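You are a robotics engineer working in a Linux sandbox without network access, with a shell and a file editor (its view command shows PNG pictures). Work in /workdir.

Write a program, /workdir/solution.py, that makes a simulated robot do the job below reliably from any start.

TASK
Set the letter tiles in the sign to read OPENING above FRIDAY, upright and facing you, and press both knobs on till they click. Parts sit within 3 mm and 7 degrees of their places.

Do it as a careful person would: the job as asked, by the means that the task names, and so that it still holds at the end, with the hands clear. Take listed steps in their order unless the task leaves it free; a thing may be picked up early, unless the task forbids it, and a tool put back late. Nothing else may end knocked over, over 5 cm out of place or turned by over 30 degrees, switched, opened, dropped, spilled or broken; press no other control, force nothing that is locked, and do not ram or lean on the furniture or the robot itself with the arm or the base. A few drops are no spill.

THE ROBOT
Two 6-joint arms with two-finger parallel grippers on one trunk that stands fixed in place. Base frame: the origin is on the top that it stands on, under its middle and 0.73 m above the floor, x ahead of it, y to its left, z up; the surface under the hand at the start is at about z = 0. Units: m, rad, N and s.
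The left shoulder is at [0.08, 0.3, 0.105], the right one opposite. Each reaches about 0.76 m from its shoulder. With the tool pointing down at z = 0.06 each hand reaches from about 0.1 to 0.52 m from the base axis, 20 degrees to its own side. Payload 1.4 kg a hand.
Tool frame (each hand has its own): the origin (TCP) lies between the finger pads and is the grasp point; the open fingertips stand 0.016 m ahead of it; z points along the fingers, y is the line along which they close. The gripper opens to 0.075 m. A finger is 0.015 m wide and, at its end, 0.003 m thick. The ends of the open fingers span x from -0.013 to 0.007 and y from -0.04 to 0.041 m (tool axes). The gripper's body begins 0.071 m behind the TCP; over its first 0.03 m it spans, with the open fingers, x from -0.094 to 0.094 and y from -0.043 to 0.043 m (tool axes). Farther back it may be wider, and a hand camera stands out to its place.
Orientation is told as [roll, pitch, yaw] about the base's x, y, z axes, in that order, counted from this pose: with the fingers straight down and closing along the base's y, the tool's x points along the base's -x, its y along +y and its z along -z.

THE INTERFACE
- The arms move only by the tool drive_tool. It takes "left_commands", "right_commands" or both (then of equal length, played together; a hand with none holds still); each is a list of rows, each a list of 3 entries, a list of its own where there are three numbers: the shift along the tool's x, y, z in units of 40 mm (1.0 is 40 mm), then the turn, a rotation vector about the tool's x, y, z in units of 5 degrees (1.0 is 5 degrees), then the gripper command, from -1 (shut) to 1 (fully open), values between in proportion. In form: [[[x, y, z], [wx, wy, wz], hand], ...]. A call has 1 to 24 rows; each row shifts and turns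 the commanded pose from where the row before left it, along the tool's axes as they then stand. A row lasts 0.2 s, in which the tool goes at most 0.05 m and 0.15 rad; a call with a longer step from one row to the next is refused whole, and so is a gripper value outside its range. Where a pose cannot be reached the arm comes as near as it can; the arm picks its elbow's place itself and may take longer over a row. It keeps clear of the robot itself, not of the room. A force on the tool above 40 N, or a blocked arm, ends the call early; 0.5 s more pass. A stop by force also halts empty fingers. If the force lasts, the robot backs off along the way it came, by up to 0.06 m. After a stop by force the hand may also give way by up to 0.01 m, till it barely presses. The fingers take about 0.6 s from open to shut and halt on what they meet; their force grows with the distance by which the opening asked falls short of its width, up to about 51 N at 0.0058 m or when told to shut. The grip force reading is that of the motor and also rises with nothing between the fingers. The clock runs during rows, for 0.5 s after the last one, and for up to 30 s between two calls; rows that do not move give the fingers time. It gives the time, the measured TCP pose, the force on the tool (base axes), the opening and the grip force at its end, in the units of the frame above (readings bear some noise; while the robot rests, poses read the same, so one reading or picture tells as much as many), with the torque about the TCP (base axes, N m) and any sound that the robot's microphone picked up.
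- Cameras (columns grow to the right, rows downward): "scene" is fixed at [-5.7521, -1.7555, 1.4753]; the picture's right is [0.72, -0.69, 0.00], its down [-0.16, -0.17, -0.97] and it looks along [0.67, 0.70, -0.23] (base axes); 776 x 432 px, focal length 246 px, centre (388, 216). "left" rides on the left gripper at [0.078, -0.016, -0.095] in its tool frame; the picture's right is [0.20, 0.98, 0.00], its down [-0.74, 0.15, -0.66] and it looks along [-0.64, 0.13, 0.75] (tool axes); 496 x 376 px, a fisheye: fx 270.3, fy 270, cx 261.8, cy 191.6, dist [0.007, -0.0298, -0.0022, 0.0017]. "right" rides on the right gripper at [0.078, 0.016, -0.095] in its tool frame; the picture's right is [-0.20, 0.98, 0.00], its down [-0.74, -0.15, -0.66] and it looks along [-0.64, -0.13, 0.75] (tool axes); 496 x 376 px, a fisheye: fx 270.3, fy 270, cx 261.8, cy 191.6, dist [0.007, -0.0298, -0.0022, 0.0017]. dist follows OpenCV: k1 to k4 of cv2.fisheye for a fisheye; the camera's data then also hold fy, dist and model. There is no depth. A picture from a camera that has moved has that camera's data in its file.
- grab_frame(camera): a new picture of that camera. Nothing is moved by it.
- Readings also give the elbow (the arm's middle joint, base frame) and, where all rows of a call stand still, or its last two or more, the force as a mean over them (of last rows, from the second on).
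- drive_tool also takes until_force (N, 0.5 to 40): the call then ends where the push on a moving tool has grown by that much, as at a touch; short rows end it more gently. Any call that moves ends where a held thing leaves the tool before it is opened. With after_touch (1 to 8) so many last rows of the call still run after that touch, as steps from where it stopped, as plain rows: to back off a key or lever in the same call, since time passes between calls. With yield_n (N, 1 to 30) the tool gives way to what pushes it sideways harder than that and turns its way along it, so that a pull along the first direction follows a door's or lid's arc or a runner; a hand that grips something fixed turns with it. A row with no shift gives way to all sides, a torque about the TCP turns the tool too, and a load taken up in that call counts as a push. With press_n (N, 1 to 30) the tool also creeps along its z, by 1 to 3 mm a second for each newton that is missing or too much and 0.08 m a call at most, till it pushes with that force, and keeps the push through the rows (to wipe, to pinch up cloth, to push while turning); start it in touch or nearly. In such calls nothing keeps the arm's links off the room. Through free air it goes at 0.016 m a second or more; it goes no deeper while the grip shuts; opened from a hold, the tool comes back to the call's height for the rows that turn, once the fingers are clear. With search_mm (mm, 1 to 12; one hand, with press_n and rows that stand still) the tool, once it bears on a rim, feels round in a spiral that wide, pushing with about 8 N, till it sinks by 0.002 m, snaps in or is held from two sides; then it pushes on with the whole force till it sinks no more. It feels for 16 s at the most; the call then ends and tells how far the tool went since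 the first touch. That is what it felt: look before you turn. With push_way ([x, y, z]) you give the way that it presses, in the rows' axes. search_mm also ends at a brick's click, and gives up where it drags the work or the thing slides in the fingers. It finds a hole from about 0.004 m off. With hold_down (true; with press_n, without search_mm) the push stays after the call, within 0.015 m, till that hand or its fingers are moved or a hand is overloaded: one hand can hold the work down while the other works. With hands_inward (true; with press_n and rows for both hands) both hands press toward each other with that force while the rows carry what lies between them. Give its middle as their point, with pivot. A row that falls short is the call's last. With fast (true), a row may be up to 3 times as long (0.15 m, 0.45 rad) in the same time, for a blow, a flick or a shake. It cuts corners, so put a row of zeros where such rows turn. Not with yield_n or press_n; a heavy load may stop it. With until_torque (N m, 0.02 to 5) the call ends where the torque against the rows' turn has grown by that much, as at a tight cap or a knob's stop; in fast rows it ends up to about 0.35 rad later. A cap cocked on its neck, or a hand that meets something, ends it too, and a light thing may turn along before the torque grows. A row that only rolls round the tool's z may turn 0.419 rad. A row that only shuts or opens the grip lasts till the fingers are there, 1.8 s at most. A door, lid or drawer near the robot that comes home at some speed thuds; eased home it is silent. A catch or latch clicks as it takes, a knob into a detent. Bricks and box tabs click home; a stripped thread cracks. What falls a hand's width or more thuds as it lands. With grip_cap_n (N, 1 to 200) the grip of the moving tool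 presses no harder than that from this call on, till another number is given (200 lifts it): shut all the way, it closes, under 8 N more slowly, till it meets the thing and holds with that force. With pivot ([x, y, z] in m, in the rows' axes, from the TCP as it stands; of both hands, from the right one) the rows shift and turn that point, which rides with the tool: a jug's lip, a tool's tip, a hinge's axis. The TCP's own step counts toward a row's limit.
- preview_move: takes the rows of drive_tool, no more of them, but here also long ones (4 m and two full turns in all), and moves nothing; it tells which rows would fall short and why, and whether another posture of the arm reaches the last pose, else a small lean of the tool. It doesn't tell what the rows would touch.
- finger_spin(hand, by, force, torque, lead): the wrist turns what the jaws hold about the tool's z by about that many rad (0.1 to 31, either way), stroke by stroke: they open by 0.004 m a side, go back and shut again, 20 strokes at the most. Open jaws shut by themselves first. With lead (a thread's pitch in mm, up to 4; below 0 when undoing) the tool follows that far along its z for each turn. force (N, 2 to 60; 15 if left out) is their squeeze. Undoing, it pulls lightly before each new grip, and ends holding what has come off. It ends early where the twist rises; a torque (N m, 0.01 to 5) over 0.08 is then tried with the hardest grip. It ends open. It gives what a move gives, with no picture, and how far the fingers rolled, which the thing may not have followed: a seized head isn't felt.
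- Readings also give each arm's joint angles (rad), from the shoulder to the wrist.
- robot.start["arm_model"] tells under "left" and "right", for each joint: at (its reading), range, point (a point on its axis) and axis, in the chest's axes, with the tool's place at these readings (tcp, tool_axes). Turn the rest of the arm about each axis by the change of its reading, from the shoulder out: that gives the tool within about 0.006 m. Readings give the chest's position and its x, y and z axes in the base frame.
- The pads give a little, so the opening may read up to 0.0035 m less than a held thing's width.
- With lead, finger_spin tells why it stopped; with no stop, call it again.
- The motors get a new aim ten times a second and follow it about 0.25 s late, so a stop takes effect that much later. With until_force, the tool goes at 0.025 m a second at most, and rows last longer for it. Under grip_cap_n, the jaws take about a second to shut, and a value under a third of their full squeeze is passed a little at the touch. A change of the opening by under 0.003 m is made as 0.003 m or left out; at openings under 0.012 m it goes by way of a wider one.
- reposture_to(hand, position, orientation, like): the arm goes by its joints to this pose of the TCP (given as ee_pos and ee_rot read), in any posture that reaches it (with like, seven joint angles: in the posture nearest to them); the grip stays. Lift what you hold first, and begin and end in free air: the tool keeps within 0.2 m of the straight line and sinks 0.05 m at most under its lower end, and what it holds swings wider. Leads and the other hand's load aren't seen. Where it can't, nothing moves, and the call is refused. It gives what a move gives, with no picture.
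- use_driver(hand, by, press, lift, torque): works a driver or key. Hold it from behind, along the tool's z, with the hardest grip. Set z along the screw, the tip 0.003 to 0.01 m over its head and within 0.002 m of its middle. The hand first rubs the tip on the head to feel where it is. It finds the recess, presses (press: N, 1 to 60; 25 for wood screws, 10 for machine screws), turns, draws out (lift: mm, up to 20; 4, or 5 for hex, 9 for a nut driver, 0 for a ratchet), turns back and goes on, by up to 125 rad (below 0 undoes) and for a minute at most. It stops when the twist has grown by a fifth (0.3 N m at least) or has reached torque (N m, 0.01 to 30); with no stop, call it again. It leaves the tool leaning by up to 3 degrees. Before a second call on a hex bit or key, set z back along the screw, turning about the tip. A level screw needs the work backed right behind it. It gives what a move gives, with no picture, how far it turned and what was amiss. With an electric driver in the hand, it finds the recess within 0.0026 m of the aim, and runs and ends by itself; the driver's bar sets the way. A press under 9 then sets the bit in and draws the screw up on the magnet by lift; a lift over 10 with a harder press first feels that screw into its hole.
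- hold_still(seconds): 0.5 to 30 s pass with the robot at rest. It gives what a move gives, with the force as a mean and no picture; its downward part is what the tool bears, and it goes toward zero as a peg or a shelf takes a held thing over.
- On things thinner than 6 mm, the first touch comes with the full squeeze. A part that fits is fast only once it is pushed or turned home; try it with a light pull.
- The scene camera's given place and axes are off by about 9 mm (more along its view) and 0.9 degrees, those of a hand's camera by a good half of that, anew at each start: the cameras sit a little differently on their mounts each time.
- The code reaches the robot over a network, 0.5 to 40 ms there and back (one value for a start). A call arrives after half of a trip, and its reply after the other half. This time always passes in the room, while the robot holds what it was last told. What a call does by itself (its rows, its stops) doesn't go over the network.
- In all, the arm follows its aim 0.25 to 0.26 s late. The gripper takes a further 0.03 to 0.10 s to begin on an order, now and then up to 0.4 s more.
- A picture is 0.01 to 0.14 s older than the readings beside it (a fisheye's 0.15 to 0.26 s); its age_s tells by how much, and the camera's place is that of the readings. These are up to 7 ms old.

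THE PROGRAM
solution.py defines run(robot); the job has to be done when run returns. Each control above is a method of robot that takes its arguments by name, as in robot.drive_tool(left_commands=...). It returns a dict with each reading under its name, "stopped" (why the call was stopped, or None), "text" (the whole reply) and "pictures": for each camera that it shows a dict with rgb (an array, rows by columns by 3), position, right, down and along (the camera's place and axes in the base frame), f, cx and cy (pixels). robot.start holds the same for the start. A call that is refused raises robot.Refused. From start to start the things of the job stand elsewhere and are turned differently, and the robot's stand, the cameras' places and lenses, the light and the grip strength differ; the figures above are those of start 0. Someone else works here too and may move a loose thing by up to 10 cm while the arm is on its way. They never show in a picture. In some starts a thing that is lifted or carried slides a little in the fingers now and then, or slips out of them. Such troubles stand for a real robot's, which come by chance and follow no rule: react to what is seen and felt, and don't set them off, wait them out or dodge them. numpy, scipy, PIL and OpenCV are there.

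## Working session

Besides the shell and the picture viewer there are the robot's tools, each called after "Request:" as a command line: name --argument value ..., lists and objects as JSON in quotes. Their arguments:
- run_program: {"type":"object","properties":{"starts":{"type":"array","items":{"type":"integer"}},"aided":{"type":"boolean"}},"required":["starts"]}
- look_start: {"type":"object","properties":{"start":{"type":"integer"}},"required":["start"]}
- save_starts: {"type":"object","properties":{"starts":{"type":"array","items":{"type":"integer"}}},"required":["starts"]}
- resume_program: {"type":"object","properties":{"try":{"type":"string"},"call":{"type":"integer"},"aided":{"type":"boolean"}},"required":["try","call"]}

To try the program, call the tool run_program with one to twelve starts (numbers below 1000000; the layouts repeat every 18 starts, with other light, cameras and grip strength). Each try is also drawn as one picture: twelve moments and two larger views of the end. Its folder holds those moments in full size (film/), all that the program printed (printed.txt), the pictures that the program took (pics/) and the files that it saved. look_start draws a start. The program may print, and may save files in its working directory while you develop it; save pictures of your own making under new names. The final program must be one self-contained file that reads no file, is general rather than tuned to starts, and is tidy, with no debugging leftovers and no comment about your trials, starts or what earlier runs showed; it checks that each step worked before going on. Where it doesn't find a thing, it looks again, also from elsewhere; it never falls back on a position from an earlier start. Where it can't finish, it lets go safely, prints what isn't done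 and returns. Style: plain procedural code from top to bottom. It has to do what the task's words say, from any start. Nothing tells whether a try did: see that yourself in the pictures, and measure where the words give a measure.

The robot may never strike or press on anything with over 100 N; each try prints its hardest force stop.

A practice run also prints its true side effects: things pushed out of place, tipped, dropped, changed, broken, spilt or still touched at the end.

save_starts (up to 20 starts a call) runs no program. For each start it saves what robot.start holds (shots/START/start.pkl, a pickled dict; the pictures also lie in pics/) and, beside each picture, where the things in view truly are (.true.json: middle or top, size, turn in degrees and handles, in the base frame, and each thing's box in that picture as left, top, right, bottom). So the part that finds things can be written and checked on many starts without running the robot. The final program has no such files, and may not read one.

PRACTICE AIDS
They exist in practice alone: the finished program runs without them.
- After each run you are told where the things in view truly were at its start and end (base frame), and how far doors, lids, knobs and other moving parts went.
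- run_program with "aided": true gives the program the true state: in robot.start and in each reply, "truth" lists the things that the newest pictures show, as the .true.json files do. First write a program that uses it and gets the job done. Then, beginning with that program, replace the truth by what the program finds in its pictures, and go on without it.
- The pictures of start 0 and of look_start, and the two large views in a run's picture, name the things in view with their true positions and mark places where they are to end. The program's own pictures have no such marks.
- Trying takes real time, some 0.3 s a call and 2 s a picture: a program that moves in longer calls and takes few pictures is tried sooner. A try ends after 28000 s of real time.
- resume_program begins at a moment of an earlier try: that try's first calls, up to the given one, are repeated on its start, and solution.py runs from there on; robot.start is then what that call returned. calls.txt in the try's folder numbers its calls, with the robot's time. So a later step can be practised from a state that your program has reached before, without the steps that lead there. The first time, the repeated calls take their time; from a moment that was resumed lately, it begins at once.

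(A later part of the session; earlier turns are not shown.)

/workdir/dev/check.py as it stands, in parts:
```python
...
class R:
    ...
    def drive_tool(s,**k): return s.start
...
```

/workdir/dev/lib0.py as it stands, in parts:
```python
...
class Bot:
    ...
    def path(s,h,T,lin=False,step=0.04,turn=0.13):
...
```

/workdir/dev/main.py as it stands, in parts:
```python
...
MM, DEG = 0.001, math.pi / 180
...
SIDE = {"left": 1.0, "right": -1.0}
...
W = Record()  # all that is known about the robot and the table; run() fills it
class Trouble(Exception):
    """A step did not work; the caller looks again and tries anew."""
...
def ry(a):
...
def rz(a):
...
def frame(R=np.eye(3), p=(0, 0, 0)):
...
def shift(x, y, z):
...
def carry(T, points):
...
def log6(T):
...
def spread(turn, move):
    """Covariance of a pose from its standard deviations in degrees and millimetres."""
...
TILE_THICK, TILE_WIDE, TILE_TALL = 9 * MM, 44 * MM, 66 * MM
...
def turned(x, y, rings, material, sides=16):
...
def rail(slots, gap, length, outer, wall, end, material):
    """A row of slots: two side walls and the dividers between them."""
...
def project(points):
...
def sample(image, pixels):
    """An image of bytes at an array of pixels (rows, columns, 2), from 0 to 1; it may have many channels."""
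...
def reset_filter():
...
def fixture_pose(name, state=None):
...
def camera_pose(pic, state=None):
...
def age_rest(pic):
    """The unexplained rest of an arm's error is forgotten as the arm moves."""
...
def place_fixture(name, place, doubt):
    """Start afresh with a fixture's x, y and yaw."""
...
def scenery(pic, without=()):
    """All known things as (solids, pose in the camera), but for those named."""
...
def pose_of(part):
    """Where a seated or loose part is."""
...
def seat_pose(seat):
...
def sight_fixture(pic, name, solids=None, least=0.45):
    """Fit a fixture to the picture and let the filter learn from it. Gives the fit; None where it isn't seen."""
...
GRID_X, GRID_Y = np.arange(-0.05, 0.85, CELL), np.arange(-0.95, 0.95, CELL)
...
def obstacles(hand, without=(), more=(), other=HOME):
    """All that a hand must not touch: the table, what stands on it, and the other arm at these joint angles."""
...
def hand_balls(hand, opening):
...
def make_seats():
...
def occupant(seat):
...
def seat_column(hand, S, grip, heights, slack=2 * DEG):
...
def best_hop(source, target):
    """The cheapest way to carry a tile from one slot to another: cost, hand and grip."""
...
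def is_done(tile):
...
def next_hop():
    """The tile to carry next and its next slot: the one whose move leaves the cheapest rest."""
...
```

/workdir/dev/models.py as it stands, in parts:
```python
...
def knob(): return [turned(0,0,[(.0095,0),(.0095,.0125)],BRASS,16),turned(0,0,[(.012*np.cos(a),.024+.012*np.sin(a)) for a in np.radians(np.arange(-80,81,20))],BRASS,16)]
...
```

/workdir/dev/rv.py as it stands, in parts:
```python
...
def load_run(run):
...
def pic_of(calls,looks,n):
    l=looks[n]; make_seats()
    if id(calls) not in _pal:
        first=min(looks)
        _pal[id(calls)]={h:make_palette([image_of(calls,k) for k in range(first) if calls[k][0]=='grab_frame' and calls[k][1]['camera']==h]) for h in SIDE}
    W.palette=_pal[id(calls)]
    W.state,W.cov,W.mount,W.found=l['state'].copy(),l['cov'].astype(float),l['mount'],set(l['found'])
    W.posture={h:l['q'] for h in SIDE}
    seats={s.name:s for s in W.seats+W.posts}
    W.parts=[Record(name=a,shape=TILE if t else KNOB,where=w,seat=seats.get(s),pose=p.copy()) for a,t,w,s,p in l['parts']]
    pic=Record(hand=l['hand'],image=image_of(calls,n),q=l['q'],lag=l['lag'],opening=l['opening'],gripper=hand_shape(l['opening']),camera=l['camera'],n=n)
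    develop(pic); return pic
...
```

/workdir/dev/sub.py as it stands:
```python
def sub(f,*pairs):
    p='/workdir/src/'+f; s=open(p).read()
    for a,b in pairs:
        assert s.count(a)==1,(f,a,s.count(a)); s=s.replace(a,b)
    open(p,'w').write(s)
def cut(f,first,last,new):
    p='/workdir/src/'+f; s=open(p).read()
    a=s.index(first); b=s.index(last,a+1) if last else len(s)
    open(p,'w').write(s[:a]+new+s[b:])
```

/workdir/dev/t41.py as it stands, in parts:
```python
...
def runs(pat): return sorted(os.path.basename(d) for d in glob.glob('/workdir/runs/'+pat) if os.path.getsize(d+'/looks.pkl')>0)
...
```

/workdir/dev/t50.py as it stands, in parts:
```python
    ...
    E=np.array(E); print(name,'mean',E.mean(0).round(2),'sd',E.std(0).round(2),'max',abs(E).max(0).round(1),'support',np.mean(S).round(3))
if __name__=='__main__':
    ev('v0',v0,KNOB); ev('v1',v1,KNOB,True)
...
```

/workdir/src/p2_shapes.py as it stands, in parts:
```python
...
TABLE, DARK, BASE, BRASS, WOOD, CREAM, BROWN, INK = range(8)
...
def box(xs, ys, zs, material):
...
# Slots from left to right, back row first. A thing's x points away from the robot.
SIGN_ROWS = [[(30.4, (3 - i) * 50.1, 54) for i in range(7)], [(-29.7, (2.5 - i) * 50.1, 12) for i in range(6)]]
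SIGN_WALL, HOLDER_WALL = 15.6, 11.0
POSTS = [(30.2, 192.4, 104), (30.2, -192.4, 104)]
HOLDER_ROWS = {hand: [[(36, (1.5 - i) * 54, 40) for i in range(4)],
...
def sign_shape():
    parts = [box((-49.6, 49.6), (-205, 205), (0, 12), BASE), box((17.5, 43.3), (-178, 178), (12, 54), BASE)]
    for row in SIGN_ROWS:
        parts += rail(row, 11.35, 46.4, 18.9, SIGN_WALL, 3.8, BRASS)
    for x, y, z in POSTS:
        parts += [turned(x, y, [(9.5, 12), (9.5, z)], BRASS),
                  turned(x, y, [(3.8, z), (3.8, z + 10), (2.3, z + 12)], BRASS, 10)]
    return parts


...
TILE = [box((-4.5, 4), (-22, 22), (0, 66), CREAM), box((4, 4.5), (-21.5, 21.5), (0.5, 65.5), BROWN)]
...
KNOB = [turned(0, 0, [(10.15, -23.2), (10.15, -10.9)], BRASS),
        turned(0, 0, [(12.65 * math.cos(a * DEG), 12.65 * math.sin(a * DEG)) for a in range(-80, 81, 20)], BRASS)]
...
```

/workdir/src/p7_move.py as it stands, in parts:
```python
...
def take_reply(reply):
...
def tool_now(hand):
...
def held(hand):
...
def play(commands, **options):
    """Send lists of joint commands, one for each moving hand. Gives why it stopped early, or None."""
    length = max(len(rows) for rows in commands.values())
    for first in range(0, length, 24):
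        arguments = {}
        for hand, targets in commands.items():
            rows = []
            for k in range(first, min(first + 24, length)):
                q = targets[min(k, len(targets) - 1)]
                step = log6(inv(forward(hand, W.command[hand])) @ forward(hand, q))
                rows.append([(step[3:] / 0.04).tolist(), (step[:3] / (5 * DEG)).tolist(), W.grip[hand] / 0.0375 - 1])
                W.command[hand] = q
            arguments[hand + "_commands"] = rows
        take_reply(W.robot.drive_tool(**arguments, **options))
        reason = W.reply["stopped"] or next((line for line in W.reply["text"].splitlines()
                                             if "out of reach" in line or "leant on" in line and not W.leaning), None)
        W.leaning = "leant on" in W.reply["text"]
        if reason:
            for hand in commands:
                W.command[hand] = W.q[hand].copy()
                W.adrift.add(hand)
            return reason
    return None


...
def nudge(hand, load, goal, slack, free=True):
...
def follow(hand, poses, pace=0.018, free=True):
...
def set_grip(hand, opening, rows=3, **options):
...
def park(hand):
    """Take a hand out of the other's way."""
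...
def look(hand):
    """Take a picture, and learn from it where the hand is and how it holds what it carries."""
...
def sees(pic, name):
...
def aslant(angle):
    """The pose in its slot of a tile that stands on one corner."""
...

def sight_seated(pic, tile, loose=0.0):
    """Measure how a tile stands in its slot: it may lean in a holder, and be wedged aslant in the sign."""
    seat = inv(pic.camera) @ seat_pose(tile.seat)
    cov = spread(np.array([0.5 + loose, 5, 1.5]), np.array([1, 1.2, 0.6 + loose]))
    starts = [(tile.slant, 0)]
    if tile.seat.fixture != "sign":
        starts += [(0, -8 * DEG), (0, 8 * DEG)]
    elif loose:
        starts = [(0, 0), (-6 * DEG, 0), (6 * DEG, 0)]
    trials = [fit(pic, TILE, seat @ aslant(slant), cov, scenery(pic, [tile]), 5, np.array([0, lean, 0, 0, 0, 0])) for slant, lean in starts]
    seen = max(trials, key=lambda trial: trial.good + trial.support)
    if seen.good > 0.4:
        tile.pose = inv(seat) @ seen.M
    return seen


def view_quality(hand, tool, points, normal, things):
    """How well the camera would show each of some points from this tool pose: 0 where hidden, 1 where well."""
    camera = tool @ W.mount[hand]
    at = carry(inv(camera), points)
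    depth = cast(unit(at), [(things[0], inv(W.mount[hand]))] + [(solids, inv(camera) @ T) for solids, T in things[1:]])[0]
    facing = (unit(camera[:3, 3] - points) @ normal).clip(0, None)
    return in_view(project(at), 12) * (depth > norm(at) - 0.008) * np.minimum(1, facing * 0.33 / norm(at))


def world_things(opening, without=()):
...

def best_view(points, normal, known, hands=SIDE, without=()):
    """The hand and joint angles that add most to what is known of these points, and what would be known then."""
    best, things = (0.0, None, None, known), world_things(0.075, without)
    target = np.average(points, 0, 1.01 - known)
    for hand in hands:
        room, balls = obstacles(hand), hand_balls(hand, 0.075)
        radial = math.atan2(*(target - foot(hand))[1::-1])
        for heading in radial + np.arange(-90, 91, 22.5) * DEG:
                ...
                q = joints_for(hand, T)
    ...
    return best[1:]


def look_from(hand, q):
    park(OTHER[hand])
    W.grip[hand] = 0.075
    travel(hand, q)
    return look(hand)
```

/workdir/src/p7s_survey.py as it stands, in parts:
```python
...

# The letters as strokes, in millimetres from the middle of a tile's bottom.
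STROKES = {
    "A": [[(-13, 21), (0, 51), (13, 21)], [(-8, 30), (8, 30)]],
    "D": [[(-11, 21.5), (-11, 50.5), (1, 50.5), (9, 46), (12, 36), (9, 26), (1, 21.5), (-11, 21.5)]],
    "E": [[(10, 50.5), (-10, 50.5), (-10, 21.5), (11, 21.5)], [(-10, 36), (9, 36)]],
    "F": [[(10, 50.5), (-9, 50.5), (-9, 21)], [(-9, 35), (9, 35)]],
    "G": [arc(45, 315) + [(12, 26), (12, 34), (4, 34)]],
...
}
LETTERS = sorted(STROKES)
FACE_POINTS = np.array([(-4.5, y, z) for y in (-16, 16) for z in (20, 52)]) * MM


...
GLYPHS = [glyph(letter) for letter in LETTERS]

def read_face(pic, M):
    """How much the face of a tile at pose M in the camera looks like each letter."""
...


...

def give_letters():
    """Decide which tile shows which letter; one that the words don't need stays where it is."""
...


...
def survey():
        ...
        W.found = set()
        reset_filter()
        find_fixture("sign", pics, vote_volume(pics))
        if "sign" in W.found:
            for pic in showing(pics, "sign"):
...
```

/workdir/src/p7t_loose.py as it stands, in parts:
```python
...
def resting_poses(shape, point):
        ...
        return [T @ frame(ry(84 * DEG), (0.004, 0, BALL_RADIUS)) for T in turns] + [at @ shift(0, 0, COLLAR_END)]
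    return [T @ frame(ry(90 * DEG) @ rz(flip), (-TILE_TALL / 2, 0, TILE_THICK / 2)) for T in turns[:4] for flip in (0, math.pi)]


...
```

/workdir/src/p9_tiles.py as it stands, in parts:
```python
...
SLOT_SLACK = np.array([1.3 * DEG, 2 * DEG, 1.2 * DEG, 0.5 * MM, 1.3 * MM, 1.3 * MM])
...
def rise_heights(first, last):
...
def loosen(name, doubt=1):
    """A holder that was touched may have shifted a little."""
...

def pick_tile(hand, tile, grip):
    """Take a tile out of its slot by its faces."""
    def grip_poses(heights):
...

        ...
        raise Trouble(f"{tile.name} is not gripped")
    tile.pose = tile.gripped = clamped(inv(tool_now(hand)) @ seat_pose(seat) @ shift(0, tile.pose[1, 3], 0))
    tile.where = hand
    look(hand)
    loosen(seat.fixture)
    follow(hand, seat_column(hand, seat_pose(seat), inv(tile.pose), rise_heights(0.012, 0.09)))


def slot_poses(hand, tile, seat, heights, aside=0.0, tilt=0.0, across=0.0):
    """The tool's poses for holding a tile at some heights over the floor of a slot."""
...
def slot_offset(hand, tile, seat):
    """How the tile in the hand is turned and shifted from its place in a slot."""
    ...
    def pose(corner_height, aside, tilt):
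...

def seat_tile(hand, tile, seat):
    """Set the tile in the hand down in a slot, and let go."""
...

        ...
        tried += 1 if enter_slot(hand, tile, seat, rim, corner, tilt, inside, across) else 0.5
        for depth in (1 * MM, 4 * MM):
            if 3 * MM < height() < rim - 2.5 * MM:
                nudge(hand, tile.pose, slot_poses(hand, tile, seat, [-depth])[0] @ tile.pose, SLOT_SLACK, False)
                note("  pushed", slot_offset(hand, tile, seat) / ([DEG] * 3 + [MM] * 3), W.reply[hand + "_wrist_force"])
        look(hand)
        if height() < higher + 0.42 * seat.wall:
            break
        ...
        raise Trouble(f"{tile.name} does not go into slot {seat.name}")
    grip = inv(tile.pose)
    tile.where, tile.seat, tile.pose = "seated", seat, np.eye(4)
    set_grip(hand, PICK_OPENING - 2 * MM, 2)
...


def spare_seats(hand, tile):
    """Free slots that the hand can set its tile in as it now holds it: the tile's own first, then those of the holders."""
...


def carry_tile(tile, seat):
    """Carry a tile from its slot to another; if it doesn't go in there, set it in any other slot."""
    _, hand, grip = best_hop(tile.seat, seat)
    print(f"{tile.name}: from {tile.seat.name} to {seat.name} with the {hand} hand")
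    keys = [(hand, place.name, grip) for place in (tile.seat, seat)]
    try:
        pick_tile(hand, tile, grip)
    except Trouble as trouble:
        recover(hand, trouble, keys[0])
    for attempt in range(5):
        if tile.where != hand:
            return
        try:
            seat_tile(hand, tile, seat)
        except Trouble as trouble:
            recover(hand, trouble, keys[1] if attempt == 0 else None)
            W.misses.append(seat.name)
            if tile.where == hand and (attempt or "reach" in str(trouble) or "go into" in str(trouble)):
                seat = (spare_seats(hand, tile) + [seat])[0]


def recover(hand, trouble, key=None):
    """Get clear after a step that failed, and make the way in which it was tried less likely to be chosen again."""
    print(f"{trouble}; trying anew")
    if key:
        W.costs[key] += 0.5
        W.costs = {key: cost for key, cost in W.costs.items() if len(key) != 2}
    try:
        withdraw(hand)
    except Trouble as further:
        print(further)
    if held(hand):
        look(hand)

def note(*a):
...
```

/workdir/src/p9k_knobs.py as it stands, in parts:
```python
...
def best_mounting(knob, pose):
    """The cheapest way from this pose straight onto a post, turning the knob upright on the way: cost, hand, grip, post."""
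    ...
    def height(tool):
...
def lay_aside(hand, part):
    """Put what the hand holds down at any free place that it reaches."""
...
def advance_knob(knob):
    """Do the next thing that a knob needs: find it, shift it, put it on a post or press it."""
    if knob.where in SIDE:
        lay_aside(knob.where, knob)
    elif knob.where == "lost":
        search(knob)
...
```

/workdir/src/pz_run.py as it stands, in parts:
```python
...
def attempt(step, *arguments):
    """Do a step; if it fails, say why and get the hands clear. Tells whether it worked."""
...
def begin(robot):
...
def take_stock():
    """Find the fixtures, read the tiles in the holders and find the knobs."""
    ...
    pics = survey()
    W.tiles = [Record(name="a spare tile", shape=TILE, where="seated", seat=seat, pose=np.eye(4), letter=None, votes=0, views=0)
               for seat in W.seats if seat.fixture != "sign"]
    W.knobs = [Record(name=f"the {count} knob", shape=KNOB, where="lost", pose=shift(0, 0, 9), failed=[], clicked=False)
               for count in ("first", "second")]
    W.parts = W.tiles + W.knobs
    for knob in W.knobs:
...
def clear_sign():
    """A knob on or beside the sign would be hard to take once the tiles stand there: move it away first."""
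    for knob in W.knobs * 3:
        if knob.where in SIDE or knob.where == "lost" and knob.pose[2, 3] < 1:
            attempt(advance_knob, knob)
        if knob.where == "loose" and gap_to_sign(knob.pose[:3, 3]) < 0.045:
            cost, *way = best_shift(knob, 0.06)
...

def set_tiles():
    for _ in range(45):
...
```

View /tmp/v.png

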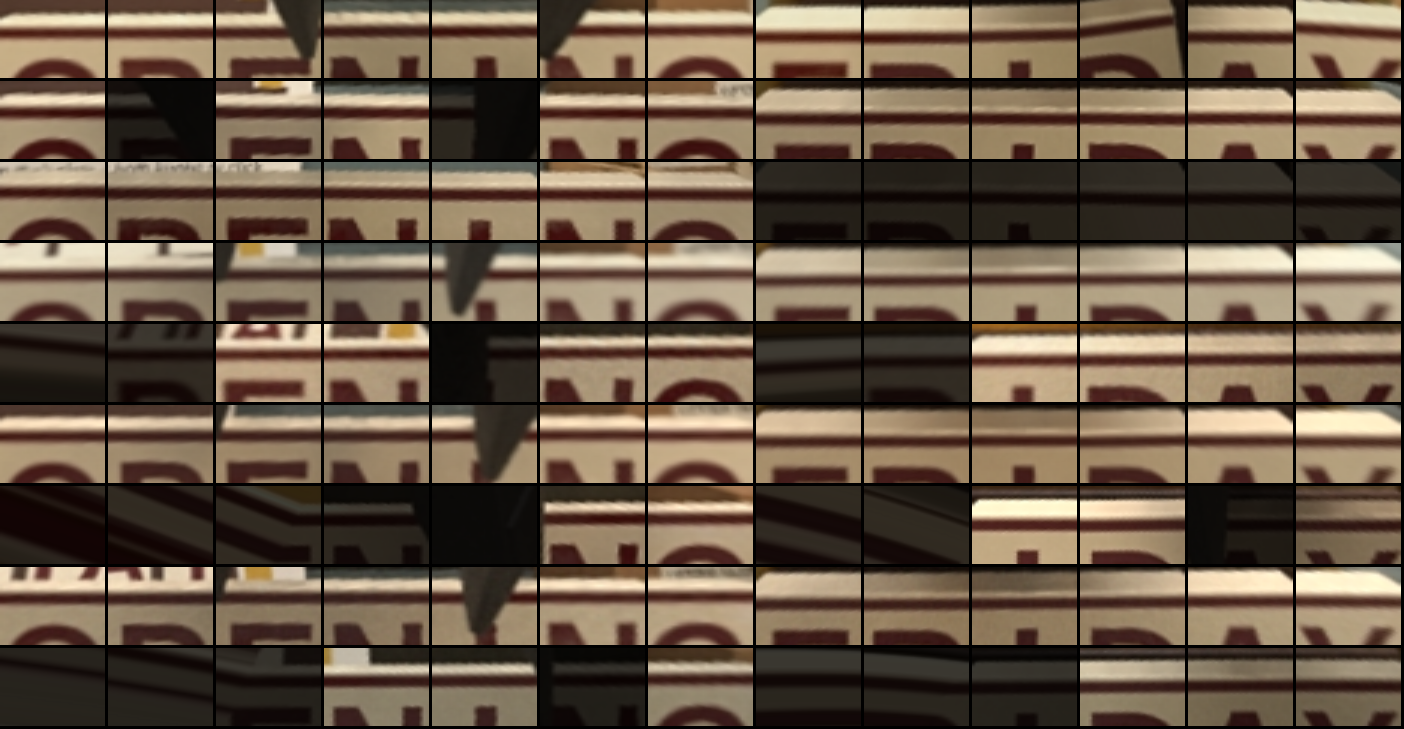

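```bash
cd /workdir/dev; cat > t54.py <<'E'
from t41 import *
P=[]
for run in runs('018*')[:8]:
    calls,looks=load_run(run); ns=[n for n in sorted(looks) if 'sign' in looks[n]['fits'] and looks[n]['fits']['sign'][3]>300]
    for n in ns[::len(ns)//4+1]+ns[-1:]:
        pic=pic_of(calls,looks,n); P.append((pic,inv(pic.camera)@fixture_pose('sign'),scenery(pic,['sign'])))
print(len(P))
def shape(zb=54,top=69.6,xb=30.4,topf=27.6,xf=-29.7,post=104):
    parts=[box((-49.6,49.6),(-205,205),(0,12),BASE),box((17.5,43.3),(-178,178),(12,zb),BASE)]
    parts+=rail([(xb,(3-i)*50.1,zb) for i in range(7)],11.35,46.4,18.9,top-zb,3.8,BRASS)+rail([(xf,(2.5-i)*50.1,12) for i in range(6)],11.35,46.4,18.9,topf-12,3.8,BRASS)
    for x,y,z in POSTS: z=post; parts+=[turned(x,y,[(9.5,12),(9.5,z)],BRASS),turned(x,y,[(3.8,z),(3.8,z+10),(2.3,z+12)],BRASS,10)]
    return parts
for k in eval(sys.argv[1]):
    S=shape(**k); r=[fit(p,S,M,spread(0.5,1.5),o,2) for p,M,o in P]; print(k,np.mean([s.support for s in r]).round(4),np.mean([s.good for s in r]).round(3),flush=True)
E
python3 t54.py "[{},dict(zb=55),dict(zb=56),dict(zb=56,top=71.6),dict(top=70.6)]" & python3 t54.py "[dict(zb=55,top=70.6),dict(top=68.8),dict(topf=28.4),dict(topf=26.8),dict(zb=53)]"; wait
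```

```text
40
{} 0.2609 0.903
{'zb': 55} 0.2638 0.9
{'zb': 56} 0.2538 0.893
{'zb': 56, 'top': 71.6} 0.2591 0.9
{'top': 70.6} 0.2519 0.889Traceback (most recent call last):
  File "/workdir/dev/t54.py", line 1, in <module>
    from t41 import *
  File "/workdir/dev/t41.py", line 2, in <module>
    from rv import *
  File "/workdir/dev/rv.py", line 2, in <module>
    from off import *
  File "/workdir/dev/off.py", line 6, in <module>
    np.set_printoptions(suppress=True,precision=3,linewidth=220)
    ^^
NameError: name 'np' is not defined
```

```bash
cd /workdir/dev; cat > build.py <<'E'
import glob,os
def build():
    src=''.join(open(f).read() for f in sorted(glob.glob('/workdir/src/p*.py'))).rstrip('\n')+'\n'
    if src!=open('/workdir/dev/main.py').read():
        t=f'/workdir/dev/main.{os.getpid()}'; open(t,'w').write(src); os.replace(t,'/workdir/dev/main.py')
if __name__=='__main__': build()
E
python3 t54.py "[dict(zb=55,top=70.6),dict(top=68.8),dict(topf=28.4),dict(topf=26.8)]" & python3 t54.py "[dict(zb=56,top=71.6,xb=30),dict(zb=56,top=72,topf=28,xb=30,xf=-30),dict(zb=56,top=71,topf=27,xb=30,xf=-30),dict(zb=56,top=72,topf=28,xb=30,xf=-30,post=105)]"; wait
```

```text
40
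{'zb': 55, 'top': 70.6} 0.2626 0.903
40
{'zb': 56, 'top': 71.6, 'xb': 30} 0.259 0.901
{'top': 68.8} 0.2606 0.898
{'zb': 56, 'top': 72, 'topf': 28, 'xb': 30, 'xf': -30} 0.2529 0.895
{'topf': 28.4} 0.2589 0.894
{'zb': 56, 'top': 71, 'topf': 27, 'xb': 30, 'xf': -30} 0.2645 0.897
{'topf': 26.8} 0.2629 0.901
{'zb': 56, 'top': 72, 'topf': 28, 'xb': 30, 'xf': -30, 'post': 105} 0.254 0.894
```

```bash
cd /workdir/dev; python3 - <<'E'
from sub import *
sub('p2_shapes.py',('[[(30.4, (3 - i) * 50.1, 54) for i in range(7)], [(-29.7, (2.5 - i) * 50.1, 12) for i in range(6)]]','[[(30, (3 - i) * 50.1, 56) for i in range(7)], [(-30, (2.5 - i) * 50.1, 12) for i in range(6)]]'),
 ('15.6, 11.0','15.2, 11.0'),('[(30.2, 192.4, 104), (30.2, -192.4, 104)]','[(30, 192.4, 104), (30, -192.4, 104)]'),('box((17.5, 43.3), (-178, 178), (12, 54), BASE)','box((17.1, 42.9), (-178, 178), (12, 56), BASE)'))
cut('p7_move.py','def sight_seated(','def view_quality(','''def sight_seated(pic, tile, loose=0.0):
    """Measure how a tile stands in its slot; in a holder it may lean."""
    seat = inv(pic.camera) @ seat_pose(tile.seat)
    cov = spread(np.array([0.5 + loose, 5, 1.5]), np.array([1, 1.2, 0.6 + loose]))
    leans = [0] if tile.seat.fixture == "sign" else [0, -8 * DEG, 8 * DEG]
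    trials = [fit(pic, TILE, seat @ aslant(tile.slant), cov, scenery(pic, [tile]), 5, np.array([0, lean, 0, 0, 0, 0])) for lean in leans]
    seen = max(trials, key=lambda trial: trial.good)
    if seen.good > 0.4:
        tile.pose = inv(seat) @ seen.M
    return seen


''')
sub('p7_move.py',('''    park(OTHER[hand])
    W.grip[hand] = 0.075
''','''    park(OTHER[hand])
    W.grip[hand] = W.grip[hand] if held(hand) else 0.075
'''),
('''        take_reply(W.robot.drive_tool(**arguments, **options))
        reason = W.reply["stopped"] or next((line for line in W.reply["text"].splitlines()
                                             if "out of reach" in line or "leant on" in line and not W.leaning), None)
''','''        try:
            take_reply(W.robot.drive_tool(**arguments, **options))
            reason = W.reply["stopped"] or next((line for line in W.reply["text"].splitlines()
                                                 if "out of reach" in line or "leant on" in line and not W.leaning), None)
        except W.robot.Refused as refusal:
            reason = str(refusal)
'''))
cut('p7s_survey.py','def read_face(','def give_letters(','''def face_of(pic, M, widths, heights):
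    """The colours on the face of a tile at pose M in the camera, as logarithms."""
    y, z = np.meshgrid(widths, heights)
    pixels = project(carry(M, np.stack([np.full(y.shape, -4.5), y, z], -1) * MM))
    return np.log(sample(cv2.GaussianBlur(pic.image, (0, 0), 0.6), pixels) + np.float32(0.025))


def read_letter(pic, M):
    """How much the face of a tile looks like each letter."""
    face = face_of(pic, M, np.arange(21.5, -22, -1), np.arange(60.5, 11, -1))[..., 1]
    ink = cv2.dilate(cv2.GaussianBlur(face, (0, 0), 1), np.ones((1, 15))) - face
    return np.array([cv2.matchTemplate(ink, shape, cv2.TM_CCOEFF_NORMED).max() for shape in GLYPHS])


def read_stripe(pic, tile):
    """The stripe along the top of a tile shows whether it is wedged in its slot, aslant or too high."""
    rises, slants = np.arange(16, -12, -0.5), np.arange(-12, 12.1, 0.5) * DEG
    face = face_of(pic, inv(pic.camera) @ seat_pose(tile.seat), np.arange(17, -17.5, -1), STRIPE + rises)
    red = cv2.morphologyEx(0.6 * face[..., 0] - face[..., 1], cv2.MORPH_TOPHAT, np.ones((13, 1))).clip(0, 0.4)
    shears = [np.array([[1, 0, 0], [-2 * math.tan(slant), 1, 34 * math.tan(slant)]]) for slant in slants]
    score = gaussian_filter([cv2.warpAffine(red, shear, red.shape[::-1]).mean(1) for shear in shears], (1, 1.5))
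    i, j = np.unravel_index((score * (np.abs(rises - 4) < 9)).argmax(), score.shape)
    note("  stripe", tile.name, slants[i] / DEG, rises[j], score[i, j])
    if score[i, j] > 0.12:
        tile.wedged = abs(slants[i]) > 2.6 * DEG or rises[j] > 3
        tile.slant = slants[i] * tile.wedged


def inspect(name):
    """Look at the sign or a holder from the front, till each slot has been seen well, and read the tiles in it.

    A tile that isn't in its slot counts as lost.
    """
    seats = [seat for seat in W.seats if seat.fixture == name]
    known, shown, fits = np.zeros((3, len(seats)))
    for _ in range(5):
        points, normal = np.concatenate([carry(seat_pose(seat), FACE_POINTS) for seat in seats]), -fixture_pose(name)[:3, 0]
        hand, q, _ = best_view(points, normal, np.repeat(np.where(known > 0.6, 1, known), 4))
        if hand is None or known.min() > 0.6:
            break
        pic = look_from(hand, q)
        if not sees(pic, name):
            place_fixture(name, W.state[FIXTURE_AT[name]].copy(), 0.015)
            if not sees(look(hand), name):
                continue
            pic = look(hand)
        quality = view_quality(hand, tool_now(hand), points, normal, world_things(0.075)).reshape(-1, 4).min(1)
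        for k, tile in enumerate(map(occupant, seats)):
            if tile and name == "sign" and quality[k] > max(0.3, shown[k]):
                read_stripe(pic, tile)
            shown[k] = max(shown[k], quality[k])
            if tile and quality[k] > 0.15:
                fits[k] = max(fits[k], sight_seated(pic, tile, 1).good)
                scores = read_letter(pic, inv(pic.camera) @ pose_of(tile))
                tile.votes = tile.votes + scores * quality[k] ** 2
                tile.views += quality[k] ** 2
                quality[k] *= scores.max() > 0.65
        known = np.maximum(known, quality)
    note("inspected", name, known, shown, fits)
    for k, tile in enumerate(map(occupant, seats)):
        if tile and shown[k] > 0.4 and fits[k] < 0.4 and known[k] == 0:
            tile.pose, tile.where = pose_of(tile), "lost"
    W.doubted.discard(name)


''')
sub('p7s_survey.py',('LETTERS = sorted(STROKES)\n','LETTERS = sorted(STROKES)\nSTRIPE = 62\n'),("# The letters as strokes, in","# The letters as strokes, and the height of the stripe over them, in"))
sub('p7_move.py',('def best_view(points, normal, known, hands=SIDE, without=()):','def best_view(points, normal, known, without=()):'),
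 ('    for hand in hands:\n        room, balls = obstacles(hand), hand_balls(hand, 0.075)','    for hand in [hand for hand in SIDE if not held(hand)]:\n        room, balls = obstacles(hand), hand_balls(hand, 0.075)'),
 ('W.grip[hand] = W.grip[hand] if held(hand) else 0.075','W.grip[hand] = 0.075'))
sub('p9_tiles.py',
('''def pick_tile(hand, tile, grip):
    """Take a tile out of its slot by its faces."""''','''def grip_tile(hand, tile, grip):
    """Grip a tile in its slot by its faces."""'''),
('seat_pose(seat) @ shift(0, tile.pose[1, 3], 0))\n','seat_pose(seat) @ shift(0, tile.pose[1, 3], 0) @ aslant(tile.slant))\n'),
('''    follow(hand, seat_column(hand, seat_pose(seat), inv(tile.pose), rise_heights(0.012, 0.09)))
''',''),
('''        for depth in (1 * MM, 4 * MM):
            if 3 * MM < height() < rim - 2.5 * MM:
                nudge(hand, tile.pose, slot_poses(hand, tile, seat, [-depth])[0] @ tile.pose, SLOT_SLACK, False)
                note("  pushed", slot_offset(hand, tile, seat) / ([DEG] * 3 + [MM] * 3), W.reply[hand + "_wrist_force"])
        look(hand)
''','''        if height() < rim - 2.5 * MM:
            push_home(hand, tile, seat)
        look(hand)
'''),
('''def seat_tile(hand, tile, seat):''','''def push_home(hand, tile, seat):
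    """Set a tile that is in its slot upright, and push it down to the floor."""
    for depth in (1 * MM, 4 * MM):
        off = slot_offset(hand, tile, seat)
        if off[5] > 2.5 * MM or abs(off[0]) > 3 * DEG:
            nudge(hand, tile.pose, slot_poses(hand, tile, seat, [-depth])[0] @ tile.pose, SLOT_SLACK, False)
            note("  pushed", slot_offset(hand, tile, seat) / ([DEG] * 3 + [MM] * 3), W.reply[hand + "_wrist_force"])


def leave_tile(hand, tile, seat):
    """Let go of a tile in its slot, rise from it and see how it stands."""
    grip = inv(tile.pose)
    tile.where, tile.seat, tile.pose, tile.slant, tile.wedged = "seated", seat, np.eye(4), 0.0, False
    set_grip(hand, PICK_OPENING - 2 * MM, 2)
    loosen(seat.fixture)
    follow(hand, seat_column(hand, seat_pose(seat), grip, rise_heights(0.012, 0.045)))
    seen = sight_seated(look(hand), tile, 2)
    note("left", tile.name, log6(tile.pose)[3:] / MM, log6(tile.pose)[:3] / DEG, seen.good)
    if seen.good < 0.6 or tile.pose[2, 3] > 4 * MM:
        W.doubted.add(seat.fixture)


def seat_tile(hand, tile, seat):'''))
cut('p9_tiles.py','''    grip = inv(tile.pose)
    tile.where, tile.seat, tile.pose = "seated"''','def spare_seats(','''    leave_tile(hand, tile, seat)


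''')
cut('p9_tiles.py','def carry_tile(','def recover(','''def carry_tile(tile, seat):
    """Carry a tile from its slot to another; if it doesn't go in there, set it in any other slot."""
    _, hand, grip = best_hop(tile.seat, seat)
    print(f"{tile.name}: from {tile.seat.name} to {seat.name} with the {hand} hand")
    keys = [(hand, place.name, grip) for place in (tile.seat, seat)]
    try:
        grip_tile(hand, tile, grip)
        follow(hand, slot_poses(hand, tile, tile.seat, rise_heights(0.012, 0.09)))
    except Trouble as trouble:
        recover(hand, trouble, keys[0])
    for failures in range(5):
        if tile.where != hand:
            return
        try:
            seat_tile(hand, tile, seat)
        except Trouble as trouble:
            recover(hand, trouble, None if failures else keys[1])
            W.misses.append(seat.name)
            if tile.where == hand and (failures or "reach" in str(trouble) or "go into" in str(trouble)):
                seat = (spare_seats(hand, tile) + [seat])[0]


def straighten(tile):
    """Grip a tile that is wedged in its slot, ease it up a little and push it home."""
    _, hand, grip = best_hop(tile.seat, tile.seat)
    print(f"{tile.name}: straight in {tile.seat.name} with the {hand} hand")
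    grip_tile(hand, tile, grip)
    follow(hand, slot_poses(hand, tile, tile.seat, [0.004]), 0.005, False)
    push_home(hand, tile, tile.seat)
    leave_tile(hand, tile, tile.seat)


''')
cut('pz_run.py','def set_tiles(',None,'''def free_hands():
    """Put down what a hand still holds after a step that failed: a tile in a free slot, else on the table."""
    for hand in list(SIDE) * 2:
        part = held(hand)
        for seat in spare_seats(hand, part)[:2] if part and part.shape is TILE else []:
            if held(hand):
                attempt(seat_tile, hand, part, seat)
        if held(hand):
            attempt(lay_aside, hand, part)
    if any(map(held, SIDE)):
        raise Trouble("a hand finds no place for what it holds")


def set_tiles():
    """Carry the tiles to their slots, look the sign over, and straighten those that are wedged."""
    checked = False
    for _ in range(50):
        free_hands()
        for name in sorted(W.doubted):
            attempt(inspect, name)
        tile, seat = next_hop()
        wedged = [tile for tile in W.tiles if is_done(tile) and tile.wedged]
        if tile:
            carry_tile(tile, seat)
        elif wedged:
            attempt(straighten, wedged[0])
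        elif checked:
            return
        checked = not (tile or wedged) and attempt(inspect, "sign")


def set_knobs():
    W.costs = {key: cost for key, cost in W.costs.items() if len(key) != 4}
    for _ in range(24):
        free_hands()
        waiting = [knob for knob in W.knobs if not knob.clicked]
        if waiting:
            attempt(advance_knob, min(waiting, key=lambda knob: best_mounting(knob, knob.pose)[0] if knob.where == "loose" else -1))


def run(robot):
    begin(robot)
    try:
        take_stock()
        clear_sign()
        set_tiles()
        set_knobs()
        set_tiles()
    except Trouble as trouble:
        print(trouble)
    for hand in SIDE:
        attempt(park, hand)
    undone = [f"slot {seat.name} lacks its {seat.letter}" for seat in W.seats[:13] if not (occupant(seat) and is_done(occupant(seat)))]
    undone += [f"{tile.name} is wedged" for tile in W.tiles if is_done(tile) and tile.wedged]
    undone += [f"{knob.name} is not pressed on" for knob in W.knobs if not knob.clicked]
    print("Not done: " + "; ".join(undone) if undone else "The sign is set and both knobs have clicked.")
''')
sub('pz_run.py',('''    W.tiles = [Record(name="a spare tile", shape=TILE, where="seated", seat=seat, pose=np.eye(4), letter=None, votes=0, views=0)
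               for seat in W.seats if seat.fixture != "sign"]
    W.knobs = [Record(name=f"the {count} knob", shape=KNOB, where="lost", pose=shift(0, 0, 9), failed=[], clicked=False)
               for count in ("first", "second")]
''','''    W.tiles = [Record(name="a spare tile", shape=TILE, where="seated", seat=seat, pose=np.eye(4), slant=0.0, wedged=False,
                      letter=None, votes=0, views=0) for seat in W.seats if seat.fixture != "sign"]
'''),('''    reset_filter()
    make_seats()
''','''    W.tiles, W.knobs = [], [Record(name=f"the {count} knob", shape=KNOB, where="lost", pose=shift(0, 0, 9), failed=[], clicked=False)
                            for count in ("first", "second")]
    reset_filter()
    make_seats()
'''),('''        if knob.where in SIDE or knob.where == "lost" and knob.pose[2, 3] < 1:
            attempt(advance_knob, knob)
''','''        free_hands()
        if knob.where == "lost" and knob.pose[2, 3] < 1:
            attempt(search, knob)
'''))
sub('p9k_knobs.py',('''    if knob.where in SIDE:
        lay_aside(knob.where, knob)
    elif knob.where == "lost":''','''    if knob.where == "lost":'''))
E
sed -i 's/pose=p.copy()) for a,t,w,s,p/pose=p.copy(),slant=0.0,wedged=False) for a,t,w,s,p/' rv.py
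cat > t55.py <<'E'
from t41 import *
main.note=lambda *a: print(*[round(float(v),2) if not isinstance(v,str) else v for v in a],end=';')
for run,n in (('018_start126',605),('018_start128',507)):
    calls,looks=load_run(run); pic=pic_of(calls,looks,n); age_rest(pic); sight_fixture(pic,'sign'); pic.camera=camera_pose(pic)
    for s in W.seats[:13]: read_stripe(pic,occupant(s)); sight_seated(pic,occupant(s),1); print(LETTERS[read_letter(pic,inv(pic.camera)@pose_of(occupant(s))).argmax()],read_letter(pic,inv(pic.camera)@pose_of(occupant(s))).max().round(2),occupant(s).wedged)
E
python3 t55.py
```

```text
  stripe tile O 0.0 0.5 0.39;O 0.9 False
  stripe tile P 0.0 0.5 0.39;P 0.82 False
  stripe tile E 0.0 0.5 0.28;E 0.68 False
  stripe tile N 0.0 1.0 0.39;N 0.89 False
  stripe tile I 0.0 1.0 0.39;I 0.97 False
  stripe tile N 1.0 1.5 0.28;N 0.84 False
  stripe tile G 0.0 1.0 0.39;G 0.87 False
  stripe tile F 0.0 1.5 0.39;F 0.8 False
  stripe tile R 0.0 1.0 0.39;R 0.79 False
  stripe tile I -1.0 2.0 0.39;I 0.98 False
  stripe tile D -8.0 5.0 0.35;D 0.84 True
  stripe tile A 0.5 1.0 0.39;A 0.85 False
  stripe tile Y 4.0 3.0 0.39;Y 0.95 True
  stripe tile O 0.0 0.5 0.39;O 0.89 False
  stripe tile P 0.0 1.0 0.38;P 0.8 False
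  stripe tile E 0.0 1.0 0.35;E 0.71 False
  stripe tile N 0.0 1.0 0.38;N 0.88 False
  stripe tile I 0.0 1.0 0.25;I 0.87 False
  stripe tile N 0.0 1.0 0.38;N 0.88 False
  stripe tile G 0.0 1.0 0.38;G 0.87 False
  stripe tile F -0.5 1.0 0.38;F 0.79 False
  stripe tile R 0.0 1.0 0.38;R 0.79 False
  stripe tile I 0.0 1.0 0.38;I 0.99 False
  stripe tile D 0.0 1.0 0.38;D 0.84 False
  stripe tile A 0.0 1.0 0.38;A 0.85 False
  stripe tile Y 0.0 1.0 0.35;Y 0.92 False
```

```bash
cd /workdir/dev; python3 - <<'E'
from sub import *
sub('p7s_survey.py',('STRIPE = 62','STRIPE = 63'))
sub('p7t_loose.py',('''    return [T @ frame(ry(90 * DEG) @ rz(flip), (-TILE_TALL / 2, 0, TILE_THICK / 2)) for T in turns[:4] for flip in (0, math.pi)]''',
'''    return turns + [T @ frame(ry(90 * DEG) @ rz(flip), (-TILE_TALL / 2, 0, TILE_THICK / 2)) for T in turns[:4] for flip in (0, math.pi)]'''))
E
python3 build.py; tail -6 ../runs/018_start126/calls.txt
cat > resume.py <<'E'
"""Go on from a look of an earlier run."""
import sys; sys.path.insert(0,'/workdir/dev')
import harness, main
from rv import *
def go(robot,run,n,job):
    def whole(r):
        begin(r); calls,looks=load_run(run); pic_of(calls,looks,max(k for k in looks if k<=n))
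        W.table=np.ones((len(GRID_X),len(GRID_Y)))
        for p in W.parts: p.failed=[]; p.gripped=p.pose; p.letter=p.name[-1] if p.name.startswith('tile') else None; p.votes=p.views=0; p.clicked=p.where=='seated'
        W.knobs=[p for p in W.parts if p.shape is KNOB]; W.tiles=[p for p in W.parts if p.shape is TILE]; W.clicks=sum(k.clicked for k in W.knobs)
        for h in SIDE: W.grip[h]=0.0 if held(h) else W.opening[h]
        job()
    harness.run(robot,whole)
E
cp ../solution.py stub.py; cat > ../solution.py <<'E'
import sys; sys.path.insert(0,'/workdir/dev')
import resume, main
def run(robot):
    def job():
        main.set_tiles()
        for h in main.SIDE: main.park(h)
    resume.go(robot,'018_start126',605,job)
E
cat stub.py
```

```text
600 908.4 s drive_tool
601 909.1 s reposture_to
602 910.8 s drive_tool
603 913.5 s drive_tool
604 913.5 s grab_frame
605 916.8 s drive_tool
import sys; sys.path.insert(0,'/workdir/dev')
import harness
def run(robot): harness.run(robot)
```

Request:
resume_program --try "018_start126" --call 605 --aided true

```text
start 126: the program ran to its end; ended at 965 s after 32 calls; force stops 0; side effects: none; picture: runs/019_start126/film.png
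truly, at the start (base frame, m): letter d tile middle [0.288, 0.147, 0.073], turned -115.0 degrees; letter y tile middle [0.438, -0.493, 0.073], turned -117.0 degrees; letter p tile middle [0.413, -0.541, 0.073], turned -117.0 degrees; letter i tile middle [0.364, -0.638, 0.073], turned -117.0 degrees; letter e tile middle [0.351, -0.509, 0.045], turned -117.0 degrees; letter f tile middle [0.326, -0.558, 0.045], turned -117.0 degrees; letter n tile middle [0.302, -0.606, 0.045], turned -117.0 degrees; sign knob middle [0.464, 0.139, 0.012], turned -102.0 degrees; sign knob middle [0.225, -0.204, 0.012], turned -161.0 degrees; tile holder middle [0.221, 0.089, 0.026], turned -115.0 degrees; tile holder middle [0.37, -0.549, 0.026], turned -117.0 degrees; sign drawing middle [0.642, 0.112, 0.133], turned -87.0 degrees; letter s tile middle [0.389, -0.589, 0.073], turned -117.0 degrees; letter carton middle [0.65, -0.6, 0.04], turned -84.0 degrees
truly, at the end (base frame, m): letter d tile middle [0.28, -0.226, 0.045], turned -90.0 degrees; letter n tile middle [0.34, -0.2, 0.089], turned -90.0 degrees; letter a tile middle [0.28, -0.274, 0.045], turned -91.0 degrees; letter i tile middle [0.34, -0.251, 0.089], turned -90.0 degrees; letter g tile middle [0.34, -0.35, 0.089], turned -90.0 degrees; letter y tile middle [0.28, -0.326, 0.045], turned -90.0 degrees; letter i tile middle [0.28, -0.175, 0.045], turned -90.0 degrees; letter e tile middle [0.34, -0.151, 0.089], turned -90.0 degrees; letter n tile middle [0.34, -0.299, 0.089], turned -90.0 degrees; sign knob middle [0.34, -0.392, 0.123], turned 58.0 degrees; letter s tile middle [0.391, -0.591, 0.073], turned -117.0 degrees; tile holder middle [0.372, -0.551, 0.026], turned -117.0 degrees; tile holder middle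 [0.222, 0.089, 0.026], turned -115.0 degrees
calls 32 real 68 cpu 8
```

```bash
cd /workdir; grep -v "   move" runs/019_start126/log.txt | grep -v stripe | cut -c1-200; cp dev/stub.py solution.py; python3 dev/build.py; cp -r src src_bak_020
```

```text
   5 inspected sign [0.82 1.00 1.00 1.00 1.00 1.00 0.89 0.71 0.87 1.00 1.00 0.88 0.72] [0.82 1.00 1.00 1.00 1.00 1.00 0.89 0.71 0.87 1.00 1.00 0.88 0.72] [0.85 0.94 0.94 1.00 1.00 1.00 0.75 0.96 0.75 
   5 PRINT tile D: straight in sign 2.4 with the right hand
   7 pick right tile D [-2.3 0.3 -1.9] 1.00 0.29 [-7.9 0.4 -0.1]
   9 pick right tile D [-2.1 0.5 -0.8] 0.92 0.18
  10 pick right tile D [2.5 0.9 0.0] 0.92 0.18
  11 pick right tile D [0.11 -0.51 -0.01] 0.92 0.18
  15   pushed [0.68 0.88 0.14 -0.30 0.21 -0.29] [-0.7 0.2 2.3]
  18 left tile D [-0.29 -0.03 -0.62] [0.15 0.02 0.13] 0.97
  18 PRINT tile Y: straight in sign 2.6 with the right hand
  20 pick right tile Y [-3.2 -1.0 -0.6] 1.00 0.42 [3.9 0.3 0.4]
  22 pick right tile Y [-0.23 -0.09 -0.13] 0.97 0.29
  26   pushed [0.05 0.56 -0.22 -0.20 0.16 0.34] [-2.6 -1.9 5.7]
  29 left tile Y [-0.11 0.05 0.02] [-0.20 0.38 0.12] 0.99
  31 inspected sign [0.83 1.00 1.00 1.00 1.00 0.98 0.81 0.72 0.88 1.00 0.99 0.86 0.70] [0.83 1.00 1.00 1.00 1.00 0.98 0.81 0.72 0.88 1.00 0.99 0.86 0.70] [0.94 0.92 1.00 1.00 1.00 0.62 0.62 0.98 0.88 
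```

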